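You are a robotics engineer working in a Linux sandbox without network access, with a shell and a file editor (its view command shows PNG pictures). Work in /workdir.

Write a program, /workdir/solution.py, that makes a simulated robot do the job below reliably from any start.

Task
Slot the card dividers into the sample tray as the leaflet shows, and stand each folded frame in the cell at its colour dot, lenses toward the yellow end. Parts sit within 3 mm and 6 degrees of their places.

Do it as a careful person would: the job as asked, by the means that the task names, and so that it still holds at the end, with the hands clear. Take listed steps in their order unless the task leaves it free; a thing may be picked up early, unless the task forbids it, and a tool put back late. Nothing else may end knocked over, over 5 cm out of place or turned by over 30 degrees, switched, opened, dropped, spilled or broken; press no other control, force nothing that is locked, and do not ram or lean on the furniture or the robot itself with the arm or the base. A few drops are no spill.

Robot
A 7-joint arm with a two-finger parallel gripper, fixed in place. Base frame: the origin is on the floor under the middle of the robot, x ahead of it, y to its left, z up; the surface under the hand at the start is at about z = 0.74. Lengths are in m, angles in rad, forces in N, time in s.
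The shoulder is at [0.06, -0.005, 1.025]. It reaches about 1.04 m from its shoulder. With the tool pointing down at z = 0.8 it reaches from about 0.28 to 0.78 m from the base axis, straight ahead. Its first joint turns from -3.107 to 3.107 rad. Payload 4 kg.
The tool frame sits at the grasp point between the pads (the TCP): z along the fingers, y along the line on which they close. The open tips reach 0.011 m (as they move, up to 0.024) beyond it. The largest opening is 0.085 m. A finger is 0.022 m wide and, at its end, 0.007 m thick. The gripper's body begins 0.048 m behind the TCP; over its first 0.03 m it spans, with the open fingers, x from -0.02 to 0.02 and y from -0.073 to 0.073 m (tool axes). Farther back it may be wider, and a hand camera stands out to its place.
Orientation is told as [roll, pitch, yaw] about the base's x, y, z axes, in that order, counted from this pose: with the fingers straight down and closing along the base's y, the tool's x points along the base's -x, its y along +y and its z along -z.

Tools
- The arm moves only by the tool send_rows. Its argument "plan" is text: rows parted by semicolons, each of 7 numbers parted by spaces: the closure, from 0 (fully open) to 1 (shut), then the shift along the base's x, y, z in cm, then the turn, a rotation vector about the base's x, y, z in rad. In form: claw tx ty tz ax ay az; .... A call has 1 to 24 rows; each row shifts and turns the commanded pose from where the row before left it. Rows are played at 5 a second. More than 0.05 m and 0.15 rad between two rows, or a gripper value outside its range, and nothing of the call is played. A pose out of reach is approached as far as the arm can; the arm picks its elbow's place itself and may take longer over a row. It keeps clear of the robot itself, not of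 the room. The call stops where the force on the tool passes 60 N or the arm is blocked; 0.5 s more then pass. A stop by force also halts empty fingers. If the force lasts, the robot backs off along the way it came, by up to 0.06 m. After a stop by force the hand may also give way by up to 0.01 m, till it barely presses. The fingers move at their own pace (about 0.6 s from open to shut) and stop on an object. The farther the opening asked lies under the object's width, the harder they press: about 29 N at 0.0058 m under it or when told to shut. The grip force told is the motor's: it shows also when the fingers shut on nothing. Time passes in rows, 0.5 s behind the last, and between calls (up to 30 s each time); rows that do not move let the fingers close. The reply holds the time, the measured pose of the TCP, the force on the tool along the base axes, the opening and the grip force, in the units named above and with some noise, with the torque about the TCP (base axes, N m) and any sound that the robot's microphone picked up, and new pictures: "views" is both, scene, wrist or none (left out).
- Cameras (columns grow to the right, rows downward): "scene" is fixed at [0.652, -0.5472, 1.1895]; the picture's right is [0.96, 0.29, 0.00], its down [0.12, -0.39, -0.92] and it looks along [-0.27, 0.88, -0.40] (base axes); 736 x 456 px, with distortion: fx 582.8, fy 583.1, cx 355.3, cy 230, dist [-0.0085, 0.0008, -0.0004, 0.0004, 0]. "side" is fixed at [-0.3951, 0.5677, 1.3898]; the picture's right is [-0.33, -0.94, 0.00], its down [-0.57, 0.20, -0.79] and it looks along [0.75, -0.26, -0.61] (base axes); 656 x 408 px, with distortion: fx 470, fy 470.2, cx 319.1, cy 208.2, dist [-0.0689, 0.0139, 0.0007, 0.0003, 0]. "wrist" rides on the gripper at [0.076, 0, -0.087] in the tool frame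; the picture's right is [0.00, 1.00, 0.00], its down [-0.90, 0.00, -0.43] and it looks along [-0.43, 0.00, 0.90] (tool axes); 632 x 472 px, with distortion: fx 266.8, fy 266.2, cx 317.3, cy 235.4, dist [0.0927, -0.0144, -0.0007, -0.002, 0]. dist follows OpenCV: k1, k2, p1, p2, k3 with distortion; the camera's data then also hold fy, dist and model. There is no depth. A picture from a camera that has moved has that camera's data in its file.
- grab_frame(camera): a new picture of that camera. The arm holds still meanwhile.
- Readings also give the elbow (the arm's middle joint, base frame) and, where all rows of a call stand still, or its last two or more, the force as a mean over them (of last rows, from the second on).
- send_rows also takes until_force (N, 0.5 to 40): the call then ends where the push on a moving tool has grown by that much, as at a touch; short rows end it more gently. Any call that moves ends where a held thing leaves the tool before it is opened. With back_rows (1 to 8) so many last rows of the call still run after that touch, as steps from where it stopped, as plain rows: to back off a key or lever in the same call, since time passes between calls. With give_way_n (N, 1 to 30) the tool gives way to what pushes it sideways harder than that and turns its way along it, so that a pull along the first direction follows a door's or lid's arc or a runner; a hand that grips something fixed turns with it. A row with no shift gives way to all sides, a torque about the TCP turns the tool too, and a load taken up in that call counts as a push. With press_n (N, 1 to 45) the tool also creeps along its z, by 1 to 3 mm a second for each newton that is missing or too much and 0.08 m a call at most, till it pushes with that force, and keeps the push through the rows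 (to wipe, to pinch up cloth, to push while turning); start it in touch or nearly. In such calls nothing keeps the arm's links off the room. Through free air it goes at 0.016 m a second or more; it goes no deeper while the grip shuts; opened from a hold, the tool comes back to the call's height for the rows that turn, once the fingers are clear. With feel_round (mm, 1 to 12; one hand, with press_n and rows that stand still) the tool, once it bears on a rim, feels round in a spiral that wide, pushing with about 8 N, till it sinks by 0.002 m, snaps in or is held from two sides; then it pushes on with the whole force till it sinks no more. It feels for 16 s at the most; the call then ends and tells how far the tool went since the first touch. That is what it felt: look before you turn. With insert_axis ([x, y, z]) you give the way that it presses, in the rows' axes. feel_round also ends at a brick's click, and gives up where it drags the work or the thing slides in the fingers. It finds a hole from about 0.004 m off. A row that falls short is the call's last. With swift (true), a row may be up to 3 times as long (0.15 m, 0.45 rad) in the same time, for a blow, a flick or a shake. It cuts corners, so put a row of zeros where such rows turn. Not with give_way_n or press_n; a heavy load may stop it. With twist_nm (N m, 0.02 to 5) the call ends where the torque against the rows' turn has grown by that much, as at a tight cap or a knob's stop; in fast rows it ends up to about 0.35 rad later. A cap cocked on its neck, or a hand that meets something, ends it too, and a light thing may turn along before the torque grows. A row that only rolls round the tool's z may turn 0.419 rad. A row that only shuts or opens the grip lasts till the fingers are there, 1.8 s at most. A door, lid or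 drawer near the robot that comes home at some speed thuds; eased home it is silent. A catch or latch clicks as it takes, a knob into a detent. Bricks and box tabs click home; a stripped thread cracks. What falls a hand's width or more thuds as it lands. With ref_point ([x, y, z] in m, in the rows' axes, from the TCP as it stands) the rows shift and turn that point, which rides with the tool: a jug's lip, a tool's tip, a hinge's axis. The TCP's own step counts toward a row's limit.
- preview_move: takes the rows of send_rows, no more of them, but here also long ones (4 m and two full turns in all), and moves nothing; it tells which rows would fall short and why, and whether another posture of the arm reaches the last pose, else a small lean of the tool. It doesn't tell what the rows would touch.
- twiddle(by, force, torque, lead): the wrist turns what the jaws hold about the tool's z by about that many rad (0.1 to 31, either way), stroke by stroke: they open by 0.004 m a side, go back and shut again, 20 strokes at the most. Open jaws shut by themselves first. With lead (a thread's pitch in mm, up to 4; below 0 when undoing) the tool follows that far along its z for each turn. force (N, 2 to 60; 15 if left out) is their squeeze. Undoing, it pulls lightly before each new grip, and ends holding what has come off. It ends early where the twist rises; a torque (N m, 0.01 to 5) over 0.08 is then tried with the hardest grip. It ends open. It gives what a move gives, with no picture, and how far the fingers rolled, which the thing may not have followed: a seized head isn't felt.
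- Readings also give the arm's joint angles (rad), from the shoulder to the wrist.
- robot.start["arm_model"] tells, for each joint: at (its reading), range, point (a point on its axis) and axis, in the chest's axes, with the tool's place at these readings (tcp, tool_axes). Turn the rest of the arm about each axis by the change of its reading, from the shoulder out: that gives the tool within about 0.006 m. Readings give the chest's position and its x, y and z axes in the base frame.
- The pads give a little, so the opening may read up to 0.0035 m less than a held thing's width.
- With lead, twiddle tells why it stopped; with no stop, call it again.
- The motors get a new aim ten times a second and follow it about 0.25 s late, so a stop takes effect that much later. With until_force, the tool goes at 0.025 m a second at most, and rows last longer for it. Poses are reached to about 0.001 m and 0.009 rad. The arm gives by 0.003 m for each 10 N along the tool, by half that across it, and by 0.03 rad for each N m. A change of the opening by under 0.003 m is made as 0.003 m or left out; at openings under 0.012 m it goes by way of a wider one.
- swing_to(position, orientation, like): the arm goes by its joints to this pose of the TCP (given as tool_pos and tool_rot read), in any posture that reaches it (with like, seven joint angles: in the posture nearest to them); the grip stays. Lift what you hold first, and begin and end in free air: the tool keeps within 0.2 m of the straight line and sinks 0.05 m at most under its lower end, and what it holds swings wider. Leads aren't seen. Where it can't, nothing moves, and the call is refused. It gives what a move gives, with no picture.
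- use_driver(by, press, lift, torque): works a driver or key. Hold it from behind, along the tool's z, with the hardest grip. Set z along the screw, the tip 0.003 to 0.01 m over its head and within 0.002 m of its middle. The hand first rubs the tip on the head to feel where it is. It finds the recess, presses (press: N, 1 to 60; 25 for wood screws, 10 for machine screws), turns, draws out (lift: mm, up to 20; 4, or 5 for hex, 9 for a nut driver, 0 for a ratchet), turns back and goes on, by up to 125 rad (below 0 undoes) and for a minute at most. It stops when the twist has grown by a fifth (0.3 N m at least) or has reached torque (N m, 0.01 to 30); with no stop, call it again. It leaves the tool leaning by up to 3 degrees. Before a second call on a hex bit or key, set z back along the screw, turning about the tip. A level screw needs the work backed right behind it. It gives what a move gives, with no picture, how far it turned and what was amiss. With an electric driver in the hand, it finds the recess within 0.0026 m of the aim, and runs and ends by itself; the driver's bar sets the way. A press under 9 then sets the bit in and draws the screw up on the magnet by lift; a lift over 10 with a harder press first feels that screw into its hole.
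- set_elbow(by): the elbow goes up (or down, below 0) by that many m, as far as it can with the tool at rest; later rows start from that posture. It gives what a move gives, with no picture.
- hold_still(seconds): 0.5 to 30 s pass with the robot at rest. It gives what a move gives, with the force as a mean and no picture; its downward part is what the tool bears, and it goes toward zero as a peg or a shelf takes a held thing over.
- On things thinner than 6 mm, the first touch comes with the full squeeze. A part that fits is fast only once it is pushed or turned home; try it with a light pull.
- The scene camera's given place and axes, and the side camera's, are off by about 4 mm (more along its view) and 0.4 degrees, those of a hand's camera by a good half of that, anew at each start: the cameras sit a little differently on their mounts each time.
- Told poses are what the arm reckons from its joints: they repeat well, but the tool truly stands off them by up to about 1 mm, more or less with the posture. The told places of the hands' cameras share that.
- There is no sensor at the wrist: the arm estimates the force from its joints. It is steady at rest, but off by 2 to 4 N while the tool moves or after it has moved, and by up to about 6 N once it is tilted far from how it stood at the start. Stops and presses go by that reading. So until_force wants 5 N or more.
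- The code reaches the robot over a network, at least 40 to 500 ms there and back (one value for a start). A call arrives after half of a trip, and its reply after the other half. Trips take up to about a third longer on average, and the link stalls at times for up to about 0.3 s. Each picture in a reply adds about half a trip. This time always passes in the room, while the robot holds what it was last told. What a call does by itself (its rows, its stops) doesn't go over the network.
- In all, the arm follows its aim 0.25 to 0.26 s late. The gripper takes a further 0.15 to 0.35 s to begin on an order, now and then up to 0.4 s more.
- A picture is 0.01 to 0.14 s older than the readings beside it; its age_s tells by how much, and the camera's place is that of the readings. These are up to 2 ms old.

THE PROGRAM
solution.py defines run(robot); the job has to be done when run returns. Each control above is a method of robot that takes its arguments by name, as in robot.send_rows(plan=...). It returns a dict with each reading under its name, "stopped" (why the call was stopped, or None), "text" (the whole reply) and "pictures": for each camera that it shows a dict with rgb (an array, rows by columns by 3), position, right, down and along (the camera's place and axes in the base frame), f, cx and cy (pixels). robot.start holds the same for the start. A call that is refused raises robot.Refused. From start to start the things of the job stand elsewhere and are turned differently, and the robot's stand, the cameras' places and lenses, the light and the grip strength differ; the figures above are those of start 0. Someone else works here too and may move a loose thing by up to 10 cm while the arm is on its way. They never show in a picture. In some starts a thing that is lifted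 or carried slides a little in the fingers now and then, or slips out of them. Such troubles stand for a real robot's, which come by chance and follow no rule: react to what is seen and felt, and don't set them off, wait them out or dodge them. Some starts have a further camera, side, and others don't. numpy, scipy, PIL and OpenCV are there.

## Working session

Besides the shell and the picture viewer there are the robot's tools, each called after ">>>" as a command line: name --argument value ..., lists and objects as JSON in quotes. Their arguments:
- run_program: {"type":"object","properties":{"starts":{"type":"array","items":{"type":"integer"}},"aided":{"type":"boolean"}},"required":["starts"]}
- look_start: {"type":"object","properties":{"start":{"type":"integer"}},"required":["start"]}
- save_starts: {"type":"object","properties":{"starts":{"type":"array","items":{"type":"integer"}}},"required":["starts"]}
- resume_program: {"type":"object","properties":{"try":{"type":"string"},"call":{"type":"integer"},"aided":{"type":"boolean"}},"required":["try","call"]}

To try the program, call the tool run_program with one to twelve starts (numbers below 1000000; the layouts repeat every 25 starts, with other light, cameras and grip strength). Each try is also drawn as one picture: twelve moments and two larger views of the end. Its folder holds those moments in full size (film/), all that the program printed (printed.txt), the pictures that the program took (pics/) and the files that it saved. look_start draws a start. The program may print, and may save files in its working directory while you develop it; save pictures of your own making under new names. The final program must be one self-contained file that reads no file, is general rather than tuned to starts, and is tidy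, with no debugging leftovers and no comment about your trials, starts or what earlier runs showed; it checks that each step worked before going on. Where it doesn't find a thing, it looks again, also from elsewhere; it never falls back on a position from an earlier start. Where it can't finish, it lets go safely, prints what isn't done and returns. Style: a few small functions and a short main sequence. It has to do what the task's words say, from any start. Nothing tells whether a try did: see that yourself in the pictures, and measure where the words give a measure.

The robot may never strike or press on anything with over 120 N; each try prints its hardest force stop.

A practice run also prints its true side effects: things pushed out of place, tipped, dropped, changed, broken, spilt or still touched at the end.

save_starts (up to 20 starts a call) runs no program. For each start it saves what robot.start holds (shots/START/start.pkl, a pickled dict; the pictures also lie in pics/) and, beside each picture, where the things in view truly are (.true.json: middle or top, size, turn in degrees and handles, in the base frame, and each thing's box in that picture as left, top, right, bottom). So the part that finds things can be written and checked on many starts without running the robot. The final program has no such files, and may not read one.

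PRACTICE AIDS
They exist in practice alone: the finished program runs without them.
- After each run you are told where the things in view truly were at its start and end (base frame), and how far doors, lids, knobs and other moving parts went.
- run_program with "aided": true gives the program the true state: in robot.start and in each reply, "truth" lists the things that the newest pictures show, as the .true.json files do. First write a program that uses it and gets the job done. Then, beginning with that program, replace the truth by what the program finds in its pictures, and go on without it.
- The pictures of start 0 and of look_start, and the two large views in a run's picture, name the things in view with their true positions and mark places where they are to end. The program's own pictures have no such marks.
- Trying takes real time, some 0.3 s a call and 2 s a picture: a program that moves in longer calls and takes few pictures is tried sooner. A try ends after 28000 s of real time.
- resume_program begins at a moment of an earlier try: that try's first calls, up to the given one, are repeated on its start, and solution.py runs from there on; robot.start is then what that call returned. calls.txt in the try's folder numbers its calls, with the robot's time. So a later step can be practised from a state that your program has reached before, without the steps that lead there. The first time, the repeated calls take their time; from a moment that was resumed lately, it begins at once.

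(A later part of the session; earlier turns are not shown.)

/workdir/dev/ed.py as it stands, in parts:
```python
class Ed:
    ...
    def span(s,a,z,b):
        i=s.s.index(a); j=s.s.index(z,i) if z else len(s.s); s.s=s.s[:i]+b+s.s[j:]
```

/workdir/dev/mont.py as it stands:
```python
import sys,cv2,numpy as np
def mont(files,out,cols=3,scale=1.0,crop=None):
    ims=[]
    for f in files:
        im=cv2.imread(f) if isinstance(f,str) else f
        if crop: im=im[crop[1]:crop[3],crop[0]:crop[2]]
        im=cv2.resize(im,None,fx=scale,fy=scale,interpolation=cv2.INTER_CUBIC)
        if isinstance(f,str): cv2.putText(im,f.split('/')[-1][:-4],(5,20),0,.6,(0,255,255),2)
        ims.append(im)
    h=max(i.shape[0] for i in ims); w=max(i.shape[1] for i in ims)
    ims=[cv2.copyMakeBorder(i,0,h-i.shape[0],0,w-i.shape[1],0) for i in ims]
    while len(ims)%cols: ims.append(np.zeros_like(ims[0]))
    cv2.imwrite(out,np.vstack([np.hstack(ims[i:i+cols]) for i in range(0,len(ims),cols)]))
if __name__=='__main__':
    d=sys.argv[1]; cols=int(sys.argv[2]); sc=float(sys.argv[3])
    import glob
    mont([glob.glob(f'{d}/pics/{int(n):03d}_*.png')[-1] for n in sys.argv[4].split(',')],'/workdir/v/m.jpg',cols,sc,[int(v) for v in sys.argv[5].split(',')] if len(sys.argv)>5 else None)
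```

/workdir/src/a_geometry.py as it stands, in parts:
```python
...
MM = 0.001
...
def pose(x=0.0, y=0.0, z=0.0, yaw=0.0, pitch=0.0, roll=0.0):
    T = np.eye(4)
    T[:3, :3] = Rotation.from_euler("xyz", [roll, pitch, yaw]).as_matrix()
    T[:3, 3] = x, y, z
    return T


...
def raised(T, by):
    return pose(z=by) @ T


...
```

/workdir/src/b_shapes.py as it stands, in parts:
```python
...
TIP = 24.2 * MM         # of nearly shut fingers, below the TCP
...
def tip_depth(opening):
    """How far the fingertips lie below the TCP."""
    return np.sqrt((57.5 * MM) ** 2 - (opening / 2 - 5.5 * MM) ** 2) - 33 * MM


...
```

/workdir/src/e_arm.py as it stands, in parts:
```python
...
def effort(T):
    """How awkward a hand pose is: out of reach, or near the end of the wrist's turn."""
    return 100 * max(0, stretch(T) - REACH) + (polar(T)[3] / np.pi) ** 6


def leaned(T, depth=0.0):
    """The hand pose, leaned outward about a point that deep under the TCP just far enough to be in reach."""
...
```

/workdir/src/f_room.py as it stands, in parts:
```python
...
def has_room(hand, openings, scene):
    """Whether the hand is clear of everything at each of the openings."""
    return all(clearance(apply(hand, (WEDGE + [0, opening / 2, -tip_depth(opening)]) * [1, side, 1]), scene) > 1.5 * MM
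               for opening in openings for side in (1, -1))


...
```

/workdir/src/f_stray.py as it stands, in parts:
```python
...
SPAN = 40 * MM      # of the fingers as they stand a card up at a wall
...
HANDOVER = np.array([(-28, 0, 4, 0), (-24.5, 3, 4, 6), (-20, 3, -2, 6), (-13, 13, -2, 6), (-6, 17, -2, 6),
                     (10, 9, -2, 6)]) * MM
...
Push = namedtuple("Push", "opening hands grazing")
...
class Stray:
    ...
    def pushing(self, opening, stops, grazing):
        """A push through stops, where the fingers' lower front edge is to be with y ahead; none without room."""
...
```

```bash
cd /workdir; cat src/f_room.py src/f_stray.py src/g_cards.py
```

```text
# ---------------------------------------------------------------- room for the fingers and for a sliding card

# The tip and the back of a finger, with its links and the gripper's body behind it.
WEDGE = MM * np.array([(x * wide, out, up) for x in np.linspace(-1, 1, 9) for wide, out, up in [(11, 0, 0)] + [
    (11 if up < 35 else 19 if up < 90 else 45, np.clip(2.5 + 0.55 * up, 8, 54), up) for up in range(0, 150, 3)]])


def clearance(points, scene):
    """How near points come to the bench or to a thing on it."""
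    gap = points[:, 2].min() - TABLE
    for shape, T in scene:
        own = apply(inv(T), points)
        gap = min(gap, *(np.maximum(low - own, own - high).max(1).min() for low, high, _ in shape.boxes))
    return gap


def has_room(hand, openings, scene):
    """Whether the hand is clear of everything at each of the openings."""
    return all(clearance(apply(hand, (WEDGE + [0, opening / 2, -tip_depth(opening)]) * [1, side, 1]), scene) > 1.5 * MM
               for opening in openings for side in (1, -1))


def heights(points, scene):
    """The height of the topmost thing at each point."""
    top = np.full(points.shape[:-1], TABLE)
    for shape, T in scene:
        own = apply(inv(T), points)[..., :2]
        for low, high, _ in shape.boxes:
            top = np.maximum(top, (T[2, 3] + high[2]) * ((own > low[:2]) & (own < high[:2])).all(-1))
    return top


def level(T):
    return pose(*T[:3, 3], yaw_of(T))


def slide(card, stops, scene):
    """The poses of a lying card as it slides from stop to stop and off things, or none where it runs into one."""
    along = np.arange(2 * MM - card.half, card.half - 2 * MM, 1.8 * MM)
    face, slopes = np.stack(np.meshgrid(along, [-12 * MM, 0, 12 * MM], 0), -1), np.linspace(-0.4, 0.4, 161)
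    places, poses, underside = [level(stops[0])], [], np.inf
    for T in stops[1:]:
        start, whole = places[-1], pose_step(inv(places[-1]) @ level(T))
        count = int((norm(whole[:2]) + card.half * abs(whole[5])) / (4 * MM)) + 1
        places += [start @ step_pose(whole * (k + 1) / count) for k in range(count)]
    for T, top in zip(places, heights(np.array([apply(T, face) for T in places]), scene).max(1)[..., 0]):
        if (top > underside + 2.5 * MM).any():
            return None
        middles = (top - slopes[:, None] * along).max(1)
        z, slope = middles.min(), slopes[middles.argmin()]
        underside = z + slope * along
        poses.append(pose(*T[:2, 3], z + MM, yaw_of(T), -np.arctan(slope)))
    return poses


# ---------------------------------------------------------------- a card that has fallen

FLAT = pose(0, CARD_HEIGHT / 2, roll=np.pi / 2)         # a lying card, about its centre
SPAN = 40 * MM      # of the fingers as they stand a card up at a wall
# Their way (mm): from the wall, over the floor, and how far one finger is ahead of the other and above it.
# That one lifts the card's near edge a little; then the other takes over below it, and the card rides up.
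HANDOVER = np.array([(-28, 0, 4, 0), (-24.5, 3, 4, 6), (-20, 3, -2, 6), (-13, 13, -2, 6), (-6, 17, -2, 6),
                     (10, 9, -2, 6)]) * MM

# The hand in a card's axes, the opening to come with, and how far shutting rolls the card about its foot.
Pinch = namedtuple("Pinch", "pose opening roll cost")
# The fingers' opening, the hand's poses from where it comes down, and whether it slides on what is there.
Push = namedtuple("Push", "opening hands grazing")


def pinches(card):
    """Ways to take a card by its faces, reaching over its top edge."""
    for x, roll, depth, lean in product(np.linspace(-1, 1, 15) * (card.half - 2 * MM), np.radians(range(-50, 51, 5)),
                                        (12 * MM, 8 * MM, 4 * MM), (0, -1, 1)):
        opening, pitch = max(13 * MM, 2 * CARD_HEIGHT * abs(np.sin(roll)) + 8 * MM), lean * 0.04 / (card.half + abs(x))
        hand = pose(x, roll=roll) @ pose(z=CARD_HEIGHT * np.cos(roll) - depth, pitch=pitch) @ pose(z=tip_depth(opening))
        yield Pinch(hand, opening, roll, 2 * abs(roll) - 100 * depth + 0.4 * abs(lean) + 0.5 * abs(x) / card.half)


class Stray:
    """Picks up a fallen card. It is only ever taken by its faces, so it may have to be slid or stood up first."""

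    def __init__(self, bench, card, near):
        self.bench, self.arm, self.card, self.near = bench, bench.arm, card, near
        self.pinches, self.views, self.scene = list(pinches(card)), [], []

    def find(self):
        """Looks at the place from three sides; where no card shows there, from higher up and farther round."""
        high = False
        for _ in range(4):
            guess, self.views = pose(*(self.near @ CENTRE)[:2, 3], TABLE + 0.015, yaw_of(self.near)), []
            azimuth, radius = polar(guess)[:2]
            for turn in np.array([1.7, 0, -1.7]) * (1 if polar(self.arm.aim)[3] > 0 else -1):
                self.arm.travel(from_polar(azimuth + 0.1 * turn * high, min(radius, 0.62), TABLE + 0.17 + 0.15 * high, turn))
                self.views.append(self.arm.look())
            self.scene = self.bench.obstacles(self.views)
            found = fit_loose_card(self.views, self.card, guess, self.scene, FAR_FLUNG if high else DROPPED)
            there = found.share > 0.5 and found.count > 100
            self.near = found.pose if there else self.near
            if there and not high:
                return self.near
            high = not there
        raise Trouble("the fallen card was not found")

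    def best_pinch(self, T):
        """The best pinch that has room, with the card's pose for it and whether that has the foot for its top."""
        options, poses = [], np.array([pinch.pose for pinch in self.pinches])
        tips = np.array([[(0, side * (pinch.opening / 2 + 8 * MM), -tip_depth(pinch.opening), 1) for side in (1, -1)]
                         for pinch in self.pinches]) @ poses.transpose(0, 2, 1)
        for by_foot, flip in product((False, True), FLIPS):
            P = T @ (FOOT_UP if by_foot else pose()) @ flip
            hands, ends = P @ poses, apply(P, tips[..., :3])
            likely = (hands[:, 2, 2] > 0.55) & (ends[..., 2] > heights(ends, self.scene) + 1.5 * MM).all(1)
            options += [(3 * by_foot + pinch.cost + effort(P @ pinch.pose), P, pinch, by_foot)
                        for pinch in compress(self.pinches, likely)]
        for _, P, pinch, by_foot in sorted(options, key=lambda option: option[0]):
            hand = P @ pinch.pose
            if stretch(hand) < REACH and has_room(hand, (pinch.opening, pinch.opening / 2, 2 * MM), self.scene):
                return P, pinch, by_foot
        return None

    def take(self, T, pinch):
        """Comes in along the fingers after a close look, and shuts them; gives the card's pose in the hand."""
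        arm, back = self.arm, pose(z=0.03)
        arm.open_to(pinch.opening)
        arm.travel(T @ pinch.pose @ back)
        found = fit([*self.views, arm.look()], self.card, T, self.scene, TUMBLED, (5, 3, 2))
        arm.trim(found.pose @ pinch.pose @ back, FINE)
        arm.touch(arm.aim @ inv(back))
        arm.grip(1 * MM, 5 * MM)
        return inv(arm.hand) @ found.pose @ pose(roll=pinch.roll)

    def pushing(self, opening, stops, grazing):
        """A push through stops, where the fingers' lower front edge is to be with y ahead; none without room."""
        hands = min(([T @ pose(0, -11 * MM, tip_depth(opening), yaw) for T in stops] for yaw in (np.pi / 2, -np.pi / 2)),
                    key=lambda hands: effort(hands[0]))
        way = np.linspace(hands[0], hands[1], 9)
        if all(effort(T) < 1.5 and has_room(raised(T, 2 * MM), [opening], self.scene) for T in way):
            return Push(opening, hands, grazing)
        return None

    def lengthwise(self, path):
        """A push on the card's end that takes it along a path, or none."""
        ahead = np.sign((inv(path[0]) @ path[-1])[0, 3])
        end = level(path[0] @ pose(-ahead * self.card.half)) @ pose(yaw=-ahead * np.pi / 2)
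        stops = [end @ pose(0, -5 * MM), end @ pose(0, norm((path[-1] - path[0])[:2, 3]))]
        under = heights(apply(stops[0], np.array([[0, 0, 0], [0, -22, 0]]) * MM), self.scene).max() - end[2, 3]
        return self.pushing(12 * MM, [raised(T, max(under, -5 * MM)) for T in stops], under > -7 * MM)

    def walls(self, flat):
        """The foot of each wall that faces a lying card, with y pointing into it."""
        sides = [(self.bench.poses["tray"] @ pose(z=FLOOR) @ flip, -0.04, 0.04, RAIL - 5 * MM) for flip in FLIPS]
        for name, yaw in product(self.bench.cards, np.arange(4) * np.pi / 2):
            own = apply(pose(yaw=-yaw), SHAPES[name].points)
            sides.append((self.bench.poses[name] @ pose(yaw=yaw), own[:, 0].min(), own[:, 0].max(), own[:, 1].min()))
        for T, left, right, front in sides:
            own = inv(T) @ flat
            if left + 0.03 < own[0, 3] < right - 0.03 and own[1, 3] < front and abs(own[0, 0]) > 0.65:
                yield T @ pose(own[0, 3], front)

    def standing_up(self, flat, wall):
        """A push that sweeps the card to a wall and lifts its near edge till it stands there, or none."""
        own = inv(wall) @ flat
        path = slide(self.card, [flat, wall @ pose(0, -15.5 * MM, yaw=np.pi * (own[0, 0] < 0))], self.scene)
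        if not path or abs(path[-1][2, 3] - wall[2, 3]) > 2 * MM or not self.best_pinch(wall @ pose(0, -MM)):
            return None
        behind = own[1, 3] - (CARD_HEIGHT / 2 + (SPAN / 2 + 11 * MM) * abs(own[1, 0])) / abs(own[0, 0]) - 5 * MM
        return self.pushing(SPAN, [wall @ pose(0, y, z, ahead / (SPAN + 7 * MM), -above / (SPAN + 7 * MM))
                                   for y, z, ahead, above in [(behind, *HANDOVER[0, 1:]), *HANDOVER]], True)

    def plan(self, T):
        """The push that gets the card to where it overhangs enough, or on its way to stand at a wall."""
        flat, options = (T if T[2, 1] > 0 else T @ FLIPS[1]) @ inv(FLAT), []
        for by in np.arange(-12, 13) * 0.015:
            path = slide(self.card, [flat, level(flat) @ pose(by)], self.scene) if by else [flat]
            first = path and by and self.lengthwise(path)
            if first or not by:
                options += [(abs(by), path[-1], first, None)] * bool(by) + [
                    (0.1 + 2 * abs(by) + norm((wall - path[-1])[:2, 3]) + 0.15 * ((inv(wall) @ path[-1])[0, 0] < 0),
                     path[-1], first, wall) for wall in self.walls(path[-1])]
        for _, end, first, wall in sorted(options, key=lambda option: option[0]):
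            then = self.best_pinch(end @ FLAT) if wall is None else self.standing_up(end, wall)
            if then:
                self.near = end @ FLAT if first else wall
                return first or then
        raise Trouble("the fallen card lies out of the fingers' reach")

    def shift(self, push):
        """Comes down beside the card, feeling for what lies under it, and pushes."""
        arm, start = self.arm, push.hands[0]
        arm.open_to(push.opening)
        arm.travel(raised(start, 0.035))
        arm.trim(raised(start, 0.035), np.array([0.7, 0.7, 1.2, 5, 8, 12]) * MM)
        arm.feel(raised(arm.aim, -0.035 - 4 * MM * push.grazing))
        if arm.hand[2, 3] > start[2, 3] + 4 * MM:
            raise Trouble("something was in the way")
        off = pose(*(arm.aim - start)[:2, 3], arm.hand[2, 3] - start[2, 3] - 0.8 * MM * push.grazing)
        arm.line(*[off @ hand for hand in push.hands], step=4 * MM, until_force=20)
        arm.lift(0.03)


# ---------------------------------------------------------------- the dividers

IN_SLOT = np.array([3, 2, 0.3, 3, 2, 8]) * MM
IN_FINGERS = np.array([0.05, 2, 0.5, 5, 5, 10]) * MM
UNSEATED = np.array([2, 1, 10, 30, 60, 5]) * MM


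class Divider:
    """A card that goes from its holder into one of the tray's seats (its ways round in the same slots)."""

    def __init__(self, bench, name, card, holder, seats):
        self.bench, self.arm, self.name = bench, bench.arm, name
        self.card, self.half, self.holder, self.seats = card, card.half, holder, seats
        self.seat, self.held, self.stray = seats[0], None, None

    def grip(self, pitch=0.0, tips=11.5 * MM):
        """The hand in the card's frame, where the camera looks straight down on the card's end."""
        return pose(87 * MM - self.half, 0, tips + 11 * MM * np.sin(pitch), pitch=pitch) @ pose(z=TIP)

    def choose(self, places):
        """The easiest of the places to take the card at, with a grip that also suits a seat."""
        tray = self.bench.locate("tray")
        options = product(places, np.radians(range(0, 26, 2)), self.seats)
        T, pitch, self.seat = min(options, key=lambda o: effort(raised(o[0] @ self.grip(o[1]), 0.02))
                                  + effort(tray @ o[2] @ self.grip(o[1])) + 3 * o[1])
        return T, self.grip(pitch)

    def pinch(self, T, grip):
        """Takes the standing card by its faces."""
        self.arm.trim(leaned(T @ grip, TIP))
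        self.arm.grip(1 * MM, 4 * MM)
        self.held = inv(self.arm.hand) @ T

    def take(self):
        """Takes the next card from the holder."""
        bench, arm, left = self.bench, self.arm, self.bench.cards[self.holder]
        holder = bench.locate(self.holder)
        T, grip = self.choose([holder @ left[0][1] @ flip for flip in FLIPS])
        arm.open_to(20 * MM)
        bench.visit(self.holder, raised(inv(holder) @ T @ grip, 0.07))
        T = bench.poses[self.holder] @ inv(holder) @ T
        arm.trim(leaned(raised(T @ grip, 0.025)))
        found = fit([arm.look()], self.card, T, bench.scene(self.holder)[:1], IN_SLOT, (5, 3, 2))
        if found.share > 0.5:
            self.pinch(slid(T, found.pose), grip)
        else:
            self.stray = Stray(bench, self.card, T)
        left.pop(0)

    def recover(self):
        """Gets the fallen card back into the fingers, top edge up."""
        for _ in range(5):
            T = self.stray.find()
            way = self.stray.best_pinch(T)
            if way is None:
                self.stray.shift(self.stray.plan(T))
                continue
            self.held = self.stray.take(*way[:2])
            self.arm.lift(0.06)
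            if not way[2]:
                return self.regrip()
            self.turn_over()
        raise Trouble("the fallen card could not be picked up")

    def turn_over(self):
        """Lays a card that is held by its foot across the tray, where its top edge can be reached."""
        arm, tray = self.arm, self.bench.locate("tray")
        places = [tray @ pose(self.seat[0, 3] + 15 * MM, 0, 0.05, side * np.pi / 2, roll=-side * np.pi / 4) for side in (1, -1)]
        T = min(places, key=lambda T: effort(T @ inv(self.held)) + stretch(T @ inv(self.held)))
        arm.travel(T @ inv(self.held))
        arm.feel(raised(arm.aim, -0.033))
        arm.release()
        self.stray.near, self.held = T, None

    def regrip(self):
        """Stands the held card on the long holder, and moves the loosened fingers along it to the usual grip."""
        bench, arm = self.bench, self.arm
        holder = bench.locate("long holder")
        T, grip = self.choose([holder @ pose(z=HOLDER_TOP) @ flip for flip in FLIPS])
        bench.visit("long holder", raised(inv(holder) @ T @ inv(self.held), 0.05), (self.card, self.held))
        T = bench.poses["long holder"] @ inv(holder) @ T
        arm.trim(raised(T @ inv(self.held), 0.025))
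        arm.feel(raised(arm.aim, -0.035))
        arm.open_to(13 * MM)
        arm.line(T @ grip, step=0.01)
        self.pinch(T, grip)

    def in_hand(self, view, held, reaches):
        """Measures how the card sits in the fingers: by its sides, then by where its top edge ends."""
        T = fit([view], self.card, view.hand @ held, self.bench.scene("tray"), IN_FINGERS, reaches).pose
        along = np.arange(14, -14, -0.1) * MM
        top = np.array([[x - self.half, 0, CARD_HEIGHT] for x in along])
        colours = sample(view.rgb, view.project(apply(T, top))[None])[0]
        change = norm(colours[8:] - colours[:-8], axis=1)
        first = np.argmax(change > 25)
        return inv(view.hand) @ T @ pose(along[4 + first + change[first:first + 10].argmax()] if first else 0)

    def tilted(self, along, z):
        """The card over its seat, with the end under the camera that high and the other end higher."""
        return pose(along - self.half, 0, z, pitch=np.radians(-2)) @ pose(self.half)

    def insert(self):
        """Lines the held card up with its seat, lowers it in and lets go."""
        bench, arm, card, seat, held = self.bench, self.arm, self.card, self.seat, self.held
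        way = [pose(z=CARD_HEIGHT + 4 * MM), pose(z=0.5 * MM)] if card is SHORT_CARD else [
            self.tilted(2 * MM, WALL + 5 * MM), self.tilted(2 * MM, 10 * MM), *[self.tilted(-2 * MM, 10 * MM)] * 3,
            pose(-2 * MM, 0, 8 * MM)]
        view = bench.visit("tray", pose(0, -0.7 * seat[1, 3]) @ seat @ pose(0.022, 0, 0.06) @ inv(held), (card, held))
        for reaches in ((14, 8, 4, 2), (3, 2)):
            held = self.in_hand(view, held, reaches)
            over = leaned(bench.poses["tray"] @ seat @ way[0] @ inv(held), -held[2, 3])
            if len(reaches) > 2:
                arm.line(over)
                view = arm.look()
                if not bench.measure("tray", view, [(card, view.hand @ held)]):
                    raise Trouble("the tray did not show where it was")
        arm.trim(over, np.array([0.35, 0.65, 1.2, 12, 6, 5]) * MM)
        home = bench.poses["tray"] @ seat
        arm.feel(*[home @ T @ inv(home @ way[0]) @ arm.aim for T in way[1:]])
        arm.open_to(13 * MM)
        arm.lift(0.05)

    def move(self):
        if self.held is not None:
            self.stray, self.held = Stray(self.bench, self.card, self.arm.held_at @ self.held), None
        if self.stray is None:
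            self.take()
        if self.stray is not None:
            self.recover()
        self.arm.lift(0.05)
        self.insert()

    def is_home(self):
        """Looks at the seat from its side, for a card with both ends down."""
        bench, seat = self.bench, self.seat
        view = bench.visit("tray", bench.easiest("tray", [seat @ pose(z=0.1, yaw=yaw) for yaw in (np.pi / 2, -np.pi / 2)]))
        home = bench.poses["tray"] @ seat
        guesses = [pose(z=(a + b) / 2, pitch=(a - b) / 2 / self.half) for a in (0, 15 * MM) for b in (0, 15 * MM)]
        found = best(fit([view], self.card, home @ guess, bench.scene("tray"), UNSEATED, (6, 4, 2)) for guess in guesses)
        ends = apply(inv(home) @ found.pose, np.array([[-1, 0, 0], [1, 0, 0]]) * self.half)
        if found.share < 0.55 or found.count < 40 or abs(ends[:, 2]).max() > 3.5 * MM:
            return False
        bench.cards["tray"].append((self.card, seat))
        return True


def dividers(bench):
    """The long dividers go in first, and the short ones across them."""
    return [Divider(bench, f"long divider {n + 1}", LONG_CARD, "long holder", [pose(0, y, FLOOR, np.pi)])
            for n, y in enumerate((RAIL, -RAIL))] + [
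            Divider(bench, f"short divider {n + 1}", SHORT_CARD, "short holder",
                    [pose((n - 2) * PITCH, 0, FLOOR, yaw) for yaw in (np.pi / 2, -np.pi / 2)]) for n in range(5)]
```

```bash
cd /workdir; cat src/h_frames.py src/z_main.py; cat dev/aid.py dev/x_cdrop.py dev/t_mc.py
```

```text
# ---------------------------------------------------------------- the frames

LOOSE = np.array([5, 3, 3, 200, 100, 120]) * MM
IN_CELL = np.array([6, 6, 0.5, 2, 2, 100]) * MM

# The hand in a frame's axes, the opening to come with, and how the frame rests when it is set down.
Grip = namedtuple("Grip", "pose opening rest")


def bridge_grip(T, target):
    """For a standing frame: one finger before the bridge and one behind the temples, as upright as reach allows."""
    def hand(flip, pitch, roll):
        return MIDDLE @ pose(roll=roll) @ pose(yaw=flip, pitch=pitch) @ pose(z=TIP - 9 * MM)

    options = [(flip, pitch, roll) for flip in (0, np.pi) for pitch in np.radians(range(-28, 29, 2))
               for roll in np.radians(range(-24, 25, 3))]
    return Grip(hand(*min(options, key=lambda o: effort(T @ hand(*o)) + 2.5 * o[1] ** 2 + 5 * o[2] ** 2
                          + min(1.5, effort(target @ hand(*o[:2], 0))))), 33 * MM, STANDING)


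def fallen_grip(T):
    """For a fallen frame: across a lens, leaning so that it can be set upright; out of reach, by both temples."""
    hand = pose(-34.6 * MM, -7 * MM, 20.5 * MM, np.pi / 2, np.radians(74)) @ pose(11 * MM, 0, 18.3 * MM)
    if stretch(T @ hand @ pose(z=0.03)) < REACH:
        return Grip(hand, 63 * MM, STANDING)
    hands = [MIDDLE @ pose(roll=-np.pi / 2) @ pose(z=TIP - 3 * MM) @ flip for flip in FLIPS]
    return Grip(inv(T) @ leaned(min((T @ hand for hand in hands), key=effort), TIP - 8 * MM), 16 * MM, FACE_DOWN)


class Frame:
    """A frame that goes into the cell at its dot, with its lenses toward the yellow end."""

    def __init__(self, bench, colour, index):
        self.bench, self.arm, self.colour, self.name = bench, bench.arm, colour, f"{colour} frame"
        self.cell = pose((index - 2.5) * PITCH - 7.3 * MM, 0, FLOOR, -np.pi / 2)
        self.off = None

    def pinch(self, T, grip, lift):
        """Comes down on the frame along the fingers and takes it; gives its pose in the hand."""
        arm, hand = self.arm, leaned(T @ grip.pose, TIP)
        over = leaned(hand @ pose(z=0.03), TIP)
        arm.open_to(grip.opening)
        arm.travel(over)
        arm.trim(over, FINE)
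        arm.touch(hand @ inv(over) @ arm.aim)
        arm.grip(grip.opening - 15 * MM, grip.opening - 2 * MM)
        held = inv(arm.hand) @ T
        arm.lift(lift)
        return held

    def in_hand(self, view, held, scene):
        """Measures how the frame sits in the fingers, which may have set it square to them."""
        found = fit_frame(view, FRAMES[self.colour], view.hand @ held, scene, LOOSE)
        return inv(view.hand) @ found.pose if found.share > 0.4 else held

    def take(self, target):
        """Takes the frame from where it stands or lies; gives its pose in the hand, and the grip."""
        bench, arm = self.bench, self.arm
        for _ in range(3):
            T = bench.locate(self.colour)
            grip = bridge_grip(T, target) if upright(T) else fallen_grip(T)
            arm.travel(min((raised(T @ grip.pose @ pose(0.03, y), 0.06) for y in (0.055, -0.055)), key=stretch))
            if bench.measure(self.colour, arm.look()) and upright(bench.poses[self.colour]) == upright(T):
                held = self.pinch(bench.poses[self.colour], grip, 0.06)
                return self.in_hand(arm.look(), held, ()), grip
        raise Trouble("it did not show where it was")

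    def set_down(self, T, held, height):
        """Lowers the held frame from a height until it rests, and lets go; held by a lens, it lands rims first."""
        lean = pose(roll=np.radians(4) * (abs(held[1, 0]) > 0.5))
        self.arm.trim(raised(T @ lean @ inv(held), height), FINE)
        self.arm.touch(raised(self.arm.aim, -height - 1 * MM))
        self.arm.release()
        self.bench.poses[self.colour] = T

    def carry(self, held):
        """Carries the held frame into its cell."""
        bench = self.bench
        view = bench.visit("tray", raised(self.cell @ inv(held), 0.045))
        self.set_down(bench.poses["tray"] @ self.cell, self.in_hand(view, held, bench.scene("tray")), 0.033)

    def stage(self, held, rest):
        """Sets the held frame on the empty short holder, with the hand over the edge, to take it afresh."""
        bench, arm, holder = self.bench, self.arm, self.bench.locate("short holder")
        others = [T for colour, T in bench.poses.items() if colour in FRAMES and colour != self.colour]
        if bench.cards["short holder"] or any(on_holder(T, holder) for T in others):
            raise Trouble("there is no free place to set it down")
        places = [holder @ pose(z=HOLDER_TOP, yaw=yaw) @ pose(0, 25 * MM) @ rest for yaw in np.radians(range(0, 360, 3))]
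        T = min(places, key=lambda T: effort(raised(T @ inv(held), 0.045)) + abs(polar(T @ inv(held))[3]))
        arm.travel(raised(T @ inv(held), 0.045))
        self.set_down(T, self.in_hand(arm.look(), held, bench.scene("short holder")), 0.033)

    def move(self):
        target = self.bench.locate("tray") @ self.cell
        if self.off is not None:
            grip = bridge_grip(target, target)._replace(opening=31 * MM)
            return self.set_down(target, self.pinch(target @ self.off, grip, 5 * MM), 5 * MM)
        for _ in range(4):
            held, grip = self.take(target)
            if upright(held) and stretch(raised(target @ inv(held), 0.033)) < REACH + 5 * MM:
                return self.carry(held)
            self.stage(held, grip.rest)
        return None

    def is_home(self):
        """Looks into the cell; keeps how far off the frame is, if it stands there."""
        bench, self.off = self.bench, None
        stances = [self.cell @ MIDDLE @ pose(yaw=yaw) @ pose(0.025, 0, 0.075) for yaw in (np.pi / 2, -np.pi / 2)]
        view = bench.visit("tray", bench.easiest("tray", stances))
        target = bench.poses["tray"] @ self.cell
        found = fit_frame(view, FRAMES[self.colour], target, bench.scene("tray"), IN_CELL)
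        if found.share < 0.45:
            return False
        self.off = inv(target) @ slid(target, found.pose)
        return norm(self.off[:2, 3]) < 1.8 * MM and abs(yaw_of(self.off)) < np.radians(3)


# ---------------------------------------------------------------- the job

def attempt(arm, step):
    """Runs a step; gives its result, or else backs off and gives what went wrong."""
    try:
        return step(), None
    except (Trouble, arm.robot.Refused) as trouble:
        with suppress(Trouble, arm.robot.Refused):
            arm.back_off()
        return None, str(trouble)


def place(arm, parts):
    """Moves the parts in turn until each is seen at its place; gives the reasons for those that never are."""
    undone = dict.fromkeys(parts)
    for _ in range(6):
        for part in list(undone):
            undone[part] = attempt(arm, part.move)[1] or "it does not sit at its place"
            if attempt(arm, part.is_home)[0]:
                del undone[part]
    return undone


def run(robot):
    arm = Arm(robot)
    bench = Bench(arm)
    if all(attempt(arm, bench.get_ready)[1] for _ in range(3)):
        print("Not done: nothing is placed, as the tray was not made out.")
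        return
    frames = [Frame(bench, colour, index) for index, colour in enumerate(bench.dots)]
    undone = {}
    for parts in [[divider] for divider in dividers(bench)] + [frames]:
        undone |= dict.fromkeys(parts, "it has to wait for a divider") if undone else place(arm, parts)
    if not undone:
        undone = place(arm, [frame for frame in frames if not attempt(arm, frame.is_home)[0]])
    attempt(arm, lambda: arm.lift(0.1))
    for part, reason in undone.items():
        print(f"Not done: {part.name}: {reason}.")

# ================= development harness
import pickle,sys,traceback
np.set_printoptions(suppress=True,linewidth=200,precision=2)
def show(T): return np.r_[T[:3,3]*1000,np.degrees(Rotation.from_matrix(T[:3,:3]).as_euler('xyz'))]
LOG=[]; SPY=None
def P(*a): LOG.append(' '.join(str(x) for x in (SPY.n,len(SPY.log)-1,*a)))
def stack(): return '/'.join(f.name for f in traceback.extract_stack() if f.name in WATCH)
WATCH=set('survey locate get_ready visit take pinch insert inspect is_home in_hand carry stage set_down trim touch feel grip open_to lift travel back_off release shift recover find drag stand_up regrip turn_over'.split())
class Spy:
    def __init__(s,robot):
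        s.r=robot; s.start=robot.start; s.Refused=robot.Refused; s.log=[]; s.truth={}; s.last=robot.start; s.note(robot.start); s.n=0; s.now=[]; s.moves=[]; s.parts=[]
    def note(s,r):
        for t in r.get('truth') or []:
            if 'centre' in t and 'size' in t:
                for k in list(s.truth):
                    if k[0]==t['name'] and norm(np.subtract(k[1],t['centre']))<.012: del s.truth[k]
                s.truth[(t['name'],tuple(t['centre']))]=t
    def get(s,n): return [t for t in s.truth.values() if t['name']==n]
    def grab_frame(s,**k):
        r=s.r.grab_frame(**k); s.note(r); s.n+=1; s.now=r.get('truth') or []
        p=dict(r['pictures'][k['camera']]); p['rgb']=cv2.imencode('.png',p['rgb'])[1]
        s.log.append(dict(tag=stack(),pic=p,width=s.last['grip_width'],truth=r.get('truth'),call=s.n,cam=k['camera']))
        return r
    def __getattr__(s,name):
        def f(**k):
            r=getattr(s.r,name)(**k); s.n+=1
            if 'grip_width' in r:
                s.last=r; tag=stack()
                s.moves.append((s.n,tag,{k:r[k] for k in ('time_s','tool_pos','tool_rot','contact_force','grip_width','grasp_force','stopped','joint angles')}))
                if 'short' in r['text']: P(tag,'SHORT',r['text'][:330].replace('\n',' '),r['joint angles'])
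                if r['stopped'] or tag.endswith('insert/feel') or tag.endswith('touch') or tag.endswith('shift') or tag.endswith('feel') or tag.endswith('grip/open_to') or 'sound' in r['text'] or 'thud' in r['text']:
                    P(tag,'z %.1f F %s w %.1f %s'%(1000*(r['tool_pos'][2]-TABLE),r['contact_force'],r['grip_width']*1000,str(r['stopped'])[:110]),r.get('sound',''))
            return r
        return f
def tpose(t):
    T=pose(*t['centre'][:2],TABLE,np.radians(t['yaw']))
    if t['name']=='sample tray': T=T@pose(.004,.007)
    if t['name']=='short divider holder': T=T@pose(yaw=np.pi/2)
    if 'card' in t['name']: T=raised(T,t['foot_top_z'][0]-TABLE)
    if t['name']=='sample frame':
        T=raised(T,t['foot_top_z'][0]-TABLE)
        if t['tilt']>80 and t['foot_top_z'][1]-t['foot_top_z'][0]<.016: T=T@FACE_DOWN
    return T
NAMES={id(TRAY):('tray','sample tray'),id(LONG_CARD):('lcard','long card divider'),id(SHORT_CARD):('scard','short card divider'),id(LONG_HOLDER):('lhold','long divider holder'),id(SHORT_HOLDER):('shold','short divider holder'),**{id(w):(c,'sample frame') for c,w in FRAMES.items()}}
_fit=fit; _best=best; _ff=fit_frame; QUIET=[0]
def note(shape,T,f):
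    nm,tn=NAMES.get(id(shape),('?','?'))
    c=[t for t in SPY.now if t['name']==tn]; e=''
    if c:
        t=min(c,key=lambda t:norm((tpose(t)-f.pose)[:3,3])); d=show(inv(f.pose)@tpose(t)); e='true %.1f %.1f %.1f yaw %.1f tilt %d'%(*d[:3],(d[5]+90)%180-90,t['tilt'])
        if 'card' in nm:
            C=f.pose@CENTRE; t=min(c,key=lambda t:norm(t['centre']-C[:3,3])); e='true %s yaw %.1f tilt %.0f/%d'%(apply(inv(C),np.array(t['centre']))/MM,(t['yaw']-np.degrees(yaw_of(C))+90)%180-90,np.degrees(np.arccos(min(1,C[2,2]))),t['tilt'])
    SPY.log[-1].setdefault('fits',[]).append((nm,T,f.pose,f.share,f.ends,f.count))
    P(stack(),nm,'%.2f %.2f %d'%f[1:],'d',show(inv(T)@f.pose),e)
def fit(views,shape,T,*a,**k):
    f=_fit(views,shape,T,*a,**k)
    if not QUIET[0] and not stack().endswith('locate'): note(shape,T,f)
    return f
def fit_frame(view,frame,T,*a):
    QUIET[0]=1; f=_ff(view,frame,T,*a); QUIET[0]=0; note(frame,T,f); return f
_flc=fit_loose_card
def fit_loose_card(views,card,T,*a):
    SPY.log[-1]['loose']=(card is LONG_CARD,T,[([k for k,v in globals().items() if v is s and k.isupper()][0],Q) for s,Q in a[0]],a[1],dict(BENCH_.poses))
    QUIET[0]=1; f=_flc(views,card,T,*a); QUIET[0]=0; note(card,T@inv(CENTRE),f)
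    print('FOUND %.2f %d'%(f.share,f.count),show(inv(BENCH_.poses['tray'])@f.pose@CENTRE).round().astype(int),LOG[-1].split('true')[-1]); return f
def _log(cls,name,what):
    f=getattr(cls,name)
    def g(self,*a): print(name.upper(),what(self,*a)); return f(self,*a)
    setattr(cls,name,g)
_log(Stray,'take',lambda s,T,p:'x %.0f roll %.0f open %.0f cost %.2f'%(p.pose[0,3]/MM,np.degrees(p.roll),p.opening/MM,p.cost)+str(polar(T@p.pose)))
_log(Stray,'shift',lambda s,p:('STAND' if len(p.hands)>2 else 'ALONG',round(p.opening/MM),bool(p.grazing),*[show(inv(BENCH_.poses['tray'])@h)[:3].round().astype(int).tolist() for h in (p.hands[0],p.hands[1])]))
_log(Divider,'turn_over',lambda s:'')
_print=print
def print(*a): P('PRINT',*a); _print(SPY.n,len(SPY.log)-1,*a)
_Bench=Bench.__init__
def _init(self,arm):
    global BENCH_; BENCH_=self; _Bench(self,arm)
Bench.__init__=_init
_spot=spot
def spot(views):
    QUIET[0]=1; r=_spot(views); QUIET[0]=0; P('SPOT',{k:list(map(int,show(T))) for k,T in r.items()})
    if SPY.n>32 or len(r)<10: print('SEARCH',stack(),len(r),[k for k,T in r.items() if not upright(T)])
    return r
_ti=Trouble.__init__
def _tinit(self,m): _ti(self,m); print('TROUBLE',stack(),m)
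Trouble.__init__=_tinit
def _wrap(cls):
    mv,ih=cls.move,cls.is_home
    def move(self): P('MOVE',self.name); SPY.parts.append(self.name); return mv(self)
    def is_home(self):
        r=ih(self); (print if getattr(self,'stray',None) and r else P)('HOME',self.name,r); return r
    cls.move,cls.is_home=move,is_home
_wrap(Divider); _wrap(Frame)
_stage=Frame.stage
def _st(self,*a): print('STAGE',self.name); return _stage(self,*a)
Frame.stage=_st
_run=run
def run(robot):
    global SPY; SPY=Spy(robot)
    try: _run(SPY)
    finally:
        for t in SPY.now:
            if t.get('tilt',0)>12: _print('TILTED',t['name'],t['centre'],t['yaw'],t['tilt'],t['foot_top_z'])
        _print('again',[n for i,n in enumerate(SPY.parts) if n in SPY.parts[:i]],'dots',BENCH_.dots==list(FRAMES),'pics',len(SPY.log),'calls',SPY.n,'time',SPY.last['time_s'])
        open('log.txt','w').write('\n'.join(LOG)+'\n')
        pickle.dump(dict(log=SPY.log,truth=list(SPY.truth.values()),mount=BENCH_.arm.mount,moves=SPY.moves,start=SPY.start.get('truth'),poses=BENCH_.poses),open('log.pkl','wb'))

# lets each card go once on its way (practice only)
_insert = Divider.insert; DROPPED_ = set(); SEED = 0; CHANCE = 1.0
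def insert(d):
    arm, bench = d.arm, d.bench
    lots = np.random.default_rng(int(abs(bench.poses['tray'][0,3])*1e3) + 1000 * len(DROPPED_) + 77777 * SEED)
    if d.name in DROPPED_: return _insert(d)
    DROPPED_.add(d.name)
    if lots.random() > CHANCE: return _insert(d)
    way = []; arm.play = lambda poses, **k: way.extend(poses) or True
    arm.travel(bench.poses['tray'] @ pose(0, -0.7 * d.seat[1, 3]) @ d.seat @ pose(0.022, 0, 0.06) @ inv(d.held)); del arm.play
    k = lots.integers(1, len(way) + 1); arm.play(way[:max(0, k - 8)]); way = (way + way[-1:] * 3)[max(0, k - 8):k + 2]; rows = []
    for n, T in enumerate(way):
        turn = Rotation.from_matrix(T[:3, :3] @ arm.aim[:3, :3].T).as_rotvec()
        rows.append(" ".join(f"{v:.5f}" for v in (1 if n < len(way) - 4 else .93, *100 * (T - arm.aim)[:3, 3], *turn))); arm.aim = T
    arm.readings = arm.robot.send_rows(plan="; ".join(rows)); arm.aim = arm.held_at = arm.hand; arm.taken_at = None; arm.claw = .93
    raise Trouble("DROP " + d.name)
Divider.insert = insert
def _run(robot):
    arm = Arm(robot); bench = Bench(arm); bench.get_ready()
    for d in dividers(bench):
        undone = place(arm, [d])
        if undone: print('UNDONE', d.name, undone[d]); break
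_place = place
def place(arm, parts):
    undone = dict.fromkeys(parts)
    for _ in range(3):
        for part in list(undone):
            undone[part] = attempt(arm, part.move)[1] or "it does not sit at its place"
            if attempt(arm, part.is_home)[0]: del undone[part]
    return undone
from lib import *
from multiprocessing import Pool
import collections
class FA:
    aim=np.eye(4)
    def __getattr__(s,n): return lambda *a:None
class A:
    def __init__(s): pass
def case(a):
    run,k,seed=a; cv2.setNumThreads(1)
    L=pickle.load(open(run+'/log.pkl','rb')); rng=np.random.default_rng(seed)
    b=Bench(None); b.poses={n:T for n,T in L['poses'].items() if n in b.cards}
    fr=[t for t in L['log'][0]['truth']+L['log'][2]['truth']+L['log'][4]['truth'] if t['name']=='sample frame']
    for c,t in zip(FRAMES,{tuple(t['centre']):t for t in fr}.values()): b.poses[c]=tpose(t)
    for t in L['truth']:
        if t['name']=='odds tin': b.poses['tin']=tpose(t)
    D=dividers(b)
    for d in D[:k]: b.cards[d.holder].pop(0); b.cards['tray'].append((d.card,d.seats[0]))
    d=D[k]; slot=b.cards[d.holder].pop(0)[1]; H=b.poses[d.holder]
    T0,grip=d.choose([H@slot@f for f in FLIPS]); T1=b.poses['tray']@pose(0,-.7*d.seat[1,3])@d.seat@pose(.022)
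    p0,p1=polar(T0@grip),polar(T1@grip); u=np.clip(rng.uniform(-.4,1.3),0,1); p=p0+u*(p1-p0); p[1]=min(p[1],.62) if 0<u<1 else p[1]; p[4:]=0
    T=from_polar(*p)@inv(d.grip()); side=rng.choice([0,np.pi])
    s=Stray(b,d.card,T); b.locate=lambda n:b.poses[n]; s.scene=[(GUIDES,b.poses["tray"])]+[p for n in b.cards for p in b.scene(n)]+[(BULK if n in FRAMES else SHAPES[n],T) for n,T in b.poses.items() if n not in b.cards]
    for _ in range(50):
        F=pose(*(T[:2,3]+rng.normal(size=2)*.015),TABLE,yaw_of(T)+side+rng.normal()*.08)@pose(0,-.014)
        rest=[slide(d.card,[F@pose(0,y)],s.scene)[0] for y in (-.008,0,.008)]
        if np.ptp([r[2,3] for r in rest])<.003: break
    F=rest[1]; T=F@FLAT; out=[]; F0=F
    for _ in range(5):
        w=s.best_pinch(T)
        if w and not w[2]: out.append('pinch'); break
        if w:
            out.append('foot'); held=inv(w[0]@w[1].pose)@w[0]@pose(roll=w[1].roll); d.held=held; d.stray=s; d.arm=FA(); d.turn_over(); N=s.near
            side=np.sign(N[2,1]); F=level(N)@pose(0,-side*.012,0,np.pi*(side<0)); F=slide(d.card,[F,F],s.scene)[0]; T=F@FLAT; 
            T=max((T@f for f in (pose(),FOOT_UP)),key=lambda Q:-(Q[:3,2]@N[:3,2])); continue
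        try: p=s.plan(T)
        except Trouble: out.append('FAIL'); break
        if len(p.hands)>2: out.append('stand'); break
        out.append('along'); T=s.near
    return (run[-7:],k,seed,' '.join(out),show(inv(b.poses['tray'])@F0).round().astype(int).tolist(),[(np.array([sh.boxes[i][0] for i in range(len(sh.boxes))]),np.array([sh.boxes[i][1] for i in range(len(sh.boxes))]),P) for sh,P in s.scene],F0,d.half)
if __name__=='__main__':
    R=sorted(glob.glob('/workdir/runs/011*')+glob.glob('/workdir/runs/012*')+glob.glob('/workdir/runs/020*')+glob.glob('/workdir/runs/022*'))
    R=[r for r in R if all(n in pickle.load(open(r+'/log.pkl','rb')).get('poses',{}) for n in ('tray','long holder','short holder'))]
    jobs=[(r,k,1000*i+k+int(sys.argv[1])*7) for i,r in enumerate(R) for k in range(7)]
    res=Pool(2).map(case,jobs)
    for lng in (1,0): print(collections.Counter(r[3] for r in res if (r[1]<2)==lng))
    ims=[]
    for r in res:
        if 'FAIL' in r[3] and len(ims)<24:
            print(r[:5]); im=np.full((300,330,3),255,np.uint8); c=r[6][:2,3]
            px=lambda P:np.int32((P[:,:2]-c)*[650,-650]+[165,150])
            for lo,hi,P in r[5]:
                for l,h in zip(lo,hi): cv2.polylines(im,[px(apply(P,np.array([[l[0],l[1],0],[h[0],l[1],0],[h[0],h[1],0],[l[0],h[1],0]])))],True,(0,0,0) if h[2]+P[2,3]<.765 else (0,120,255))
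            h=r[7]; cv2.polylines(im,[px(apply(r[6],np.array([[-h,-.014,0],[-h,.014,0],[h,.014,0],[h,-.014,0]])))],False,(255,0,0),2); cv2.polylines(im,[px(apply(r[6],np.array([[-h,-.014,0],[h,-.014,0]])))],False,(0,0,255),2)
            cv2.putText(im,'%s %d z%d p%d r%d'%(r[0],r[1],r[4][2],r[4][4],norm(c-SHOULDER[:2])*100),(3,12),0,.45,(0,100,0),1); ims.append(im)
    if ims: mont(ims,'/workdir/v/m.jpg',6)
```

```bash
cd /workdir/dev; cat > /tmp/e1.py <<'EOF'
from ed import Ed
with Ed('src/f_stray.py') as r:
    r('''                    key=lambda hands: effort(hands[0]))
        way = np.linspace(hands[0], hands[1], 9)
''','''                    key=lambda hands: effort(hands[0]))
        if len(hands) == 2:
            lean = leaned(raised(max(hands, key=stretch), 0.01), TIP)[:3, :3]
            hands = [pose(*(T @ pose(z=-TIP))[:3, 3]) @ pose(z=12 * MM * norm(lean[:2, 2])) @ with_axes(lean) @ pose(z=TIP) for T in hands]
        way = np.linspace(hands[0], hands[1], 9)
''')
EOF
cat ed.py; cat lib.py | head -40; cat build.py
```

```text
class Ed:
    def __init__(s,p): s.p='/workdir/'+p; s.s=open(s.p).read()
    def __enter__(s): return s
    def __exit__(s,t,*a):
        if t is None: open(s.p,'w').write(s.s)
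    def __call__(s,a,b):
        assert s.s.count(a)==1,(a,s.s.count(a)); s.s=s.s.replace(a,b)
    def span(s,a,z,b):
        i=s.s.index(a); j=s.s.index(z,i) if z else len(s.s); s.s=s.s[:i]+b+s.s[j:]
import glob,json,pickle,sys,os
for _f in sorted(glob.glob('/workdir/src/[a-y]_*.py')): exec(compile(open(_f).read(),_f,'exec'))
from mont import mont
import cam as C
np.set_printoptions(suppress=True,linewidth=200,precision=2)
def draw(view,items,scale=2,reach=2,crop=None):
    im=cv2.resize(view.rgb.astype(np.uint8)[:,:,::-1],None,fx=scale,fy=scale,interpolation=cv2.INTER_CUBIC)
    for it in items:
        shape,T=it[:2]; scene=it[2] if len(it)>2 else ()
        P,_,_=shape.outline(view,T,scene); uv=view.project(apply(T,P))
        for q,ok in zip(uv,view.shows(uv,5)):
            cv2.circle(im,tuple(np.int32((q+.5)*scale*16-8)),12,(0,255,255) if ok else (255,0,255),-1,cv2.LINE_AA,4)
    return im
def show(T): return np.r_[T[:3,3]*1000,np.degrees(Rotation.from_matrix(T[:3,:3]).as_euler('xyz'))]
def load_log(run):
    L=pickle.load(open(f'{run}/log.pkl','rb'))
    for e in L['log']:
        if 'pic' in e: e['pic']=dict(e['pic'],rgb=cv2.imdecode(e['pic']['rgb'],1))
    return L
def tpose(t):
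    T=pose(*t['centre'][:2],TABLE,np.radians(t['yaw']))
    if t['name']=='sample tray': T=T@pose(.004,.007)
    if t['name']=='short divider holder': T=T@pose(yaw=np.pi/2)
    if 'card' in t['name']: T=raised(T,t['foot_top_z'][0]-TABLE)
    return T
import sys,glob
parts=sorted(glob.glob('/workdir/src/[a-y]_*.py'))
extra=sys.argv[1:] or ['/workdir/src/z_main.py']
open('/workdir/solution.py','w').write(''.join(open(f).read() for f in parts+extra))
```

```bash
cd /workdir/dev; cat > /tmp/e1.py <<'EOF'
from ed import Ed
with Ed('src/f_stray.py') as r:
    r.span('    def pushing(self','    def lengthwise','''    def pushing(self, opening, hands, grazing):
        """A push through the hand's poses, or none where it lacks room or reach."""
        way = np.linspace(hands[0], hands[1], 9)
        if all(effort(T) < 1.5 and has_room(raised(T, 2 * MM), [opening], self.scene) for T in way):
            return Push(opening, hands, grazing)
        return None

''')
    r('''        return self.pushing(12 * MM, [raised(T, max(under, -5 * MM)) for T in stops], under > -7 * MM)
''','''        hands = pushers([raised(T, max(under, -5 * MM)) for T in stops], 12 * MM)
        far = max(hands, key=stretch)
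        lean = inv(far) @ leaned(far, TIP)
        return self.pushing(12 * MM, [raised(T @ lean, 12 * MM * norm(lean[:2, 2])) for T in hands], under > -7 * MM)
''')
    r('''        return self.pushing(SPAN, [wall @ pose(0, y, z, ahead / (SPAN + 7 * MM), -above / (SPAN + 7 * MM))
                                   for y, z, ahead, above in [(behind, *HANDOVER[0, 1:]), *HANDOVER]], True)
''','''        stops = [wall @ pose(0, y, z, ahead / (SPAN + 7 * MM), -above / (SPAN + 7 * MM))
                 for y, z, ahead, above in [(behind, *HANDOVER[0, 1:]), *HANDOVER]]
        return self.pushing(SPAN, pushers(stops, SPAN), True)
''')
    r('''class Stray:''','''def pushers(stops, opening):
    """The hand's poses that put the fingers' lower front edge at each of the stops, whose y points ahead."""
    ways = ([T @ pose(0, -11 * MM, tip_depth(opening), yaw) for T in stops] for yaw in (np.pi / 2, -np.pi / 2))
    return min(ways, key=lambda hands: effort(hands[0]))


class Stray:''')
EOF
PYTHONPATH=. python3 /tmp/e1.py && time python3 t_mc.py 0
```

```text
Counter({'pinch': 40, 'foot pinch': 6, 'along pinch': 4, 'FAIL': 3, 'along foot pinch': 2, 'stand': 1})
Counter({'pinch': 78, 'along pinch': 22, 'FAIL': 18, 'along foot pinch': 12, 'foot pinch': 8, 'stand': 1, 'along stand': 1})
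('start13', 2, 3002, 'FAIL', [-431, 57, 14, 0, 0, -105])
('start13', 3, 3003, 'FAIL', [-396, 73, 14, 0, 0, -102])
('start13', 5, 3005, 'FAIL', [-294, 21, 14, 0, 0, 76])
('_start4', 4, 6004, 'FAIL', [-301, 49, 14, 0, 0, 106])
('_start6', 1, 8001, 'FAIL', [-10, -135, 1, 0, 0, 1])
('_start7', 6, 9006, 'FAIL', [-188, -7, 1, 0, 0, -84])
('_start8', 2, 10002, 'FAIL', [-187, 17, 1, 0, 0, -94])
('start16', 5, 13005, 'FAIL', [-191, -9, 14, 0, 9, 123])
('start19', 2, 14002, 'FAIL', [-360, -159, 14, 0, 0, 102])
('start19', 3, 14003, 'FAIL', [-351, -127, 14, 0, 0, -80])
('start21', 1, 15001, 'FAIL', [-18, -53, 14, 0, 3, 8])
('start17', 5, 16005, 'FAIL', [-27, 1, 33, 0, 0, 83])
('start22', 5, 18005, 'FAIL', [-202, 10, 1, 0, 0, -76])
('start23', 3, 19003, 'FAIL', [-342, -21, 14, 0, 0, 96])
('start24', 6, 20006, 'FAIL', [-376, -59, 14, 0, 0, -69])
('start25', 3, 21003, 'FAIL', [-196, 21, 1, 0, 0, -90])
('start32', 4, 23004, 'FAIL', [-195, -18, 1, 0, 0, 97])
('_start2', 0, 25000, 'FAIL', [-10, -58, 14, 0, 3, 1])
('_start2', 2, 25002, 'FAIL', [-191, -36, 1, 0, 0, 91])
('_start4', 3, 27003, 'FAIL', [-335, 50, 14, 0, 0, 115])
('_start4', 4, 27004, 'FAIL', [-155, 15, 21, 0, 0, 103])
real	1m25.062s
user	2m35.277s
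sys	0m4.018s
```

```bash
cd /workdir/dev; cp ../src/f_stray.py /tmp/f_stray_lean.py; cp ../v/m.jpg /tmp/m_lean.jpg; sed -i 's/lean = inv(far) @ leaned(far, TIP)/lean = np.eye(4)/' ../src/f_stray.py; python3 t_mc.py 0; cp /tmp/f_stray_lean.py ../src/f_stray.py
```

```text
Counter({'pinch': 40, 'foot pinch': 6, 'along pinch': 4, 'FAIL': 3, 'along foot pinch': 2, 'stand': 1})
Counter({'pinch': 78, 'along pinch': 21, 'FAIL': 20, 'along foot pinch': 11, 'foot pinch': 8, 'stand': 1, 'along stand': 1})
('start13', 2, 3002, 'FAIL', [-431, 57, 14, 0, 0, -105])
('start13', 3, 3003, 'FAIL', [-396, 73, 14, 0, 0, -102])
('start13', 5, 3005, 'FAIL', [-294, 21, 14, 0, 0, 76])
('_start4', 4, 6004, 'FAIL', [-301, 49, 14, 0, 0, 106])
('_start6', 1, 8001, 'FAIL', [-10, -135, 1, 0, 0, 1])
('_start7', 6, 9006, 'FAIL', [-188, -7, 1, 0, 0, -84])
('_start8', 2, 10002, 'FAIL', [-187, 17, 1, 0, 0, -94])
('start16', 5, 13005, 'FAIL', [-191, -9, 14, 0, 9, 123])
('start19', 2, 14002, 'FAIL', [-360, -159, 14, 0, 0, 102])
('start19', 3, 14003, 'FAIL', [-351, -127, 14, 0, 0, -80])
('start19', 4, 14004, 'FAIL', [-296, -157, 14, 0, 0, 101])
('start21', 1, 15001, 'FAIL', [-18, -53, 14, 0, 3, 8])
('start17', 5, 16005, 'FAIL', [-27, 1, 33, 0, 0, 83])
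('start22', 5, 18005, 'FAIL', [-202, 10, 1, 0, 0, -76])
('start23', 3, 19003, 'FAIL', [-342, -21, 14, 0, 0, 96])
('start24', 6, 20006, 'FAIL', [-376, -59, 14, 0, 0, -69])
('start25', 3, 21003, 'FAIL', [-196, 21, 1, 0, 0, -90])
('start32', 4, 23004, 'FAIL', [-195, -18, 1, 0, 0, 97])
('_start2', 0, 25000, 'FAIL', [-10, -58, 14, 0, 3, 1])
('_start2', 2, 25002, 'FAIL', [-191, -36, 1, 0, 0, 91])
('_start2', 6, 25006, 'FAIL', [-376, -29, 14, 0, 0, -98])
('_start4', 3, 27003, 'FAIL', [-335, 50, 14, 0, 0, 115])
('_start4', 4, 27004, 'FAIL', [-155, 15, 21, 0, 0, 103])
```

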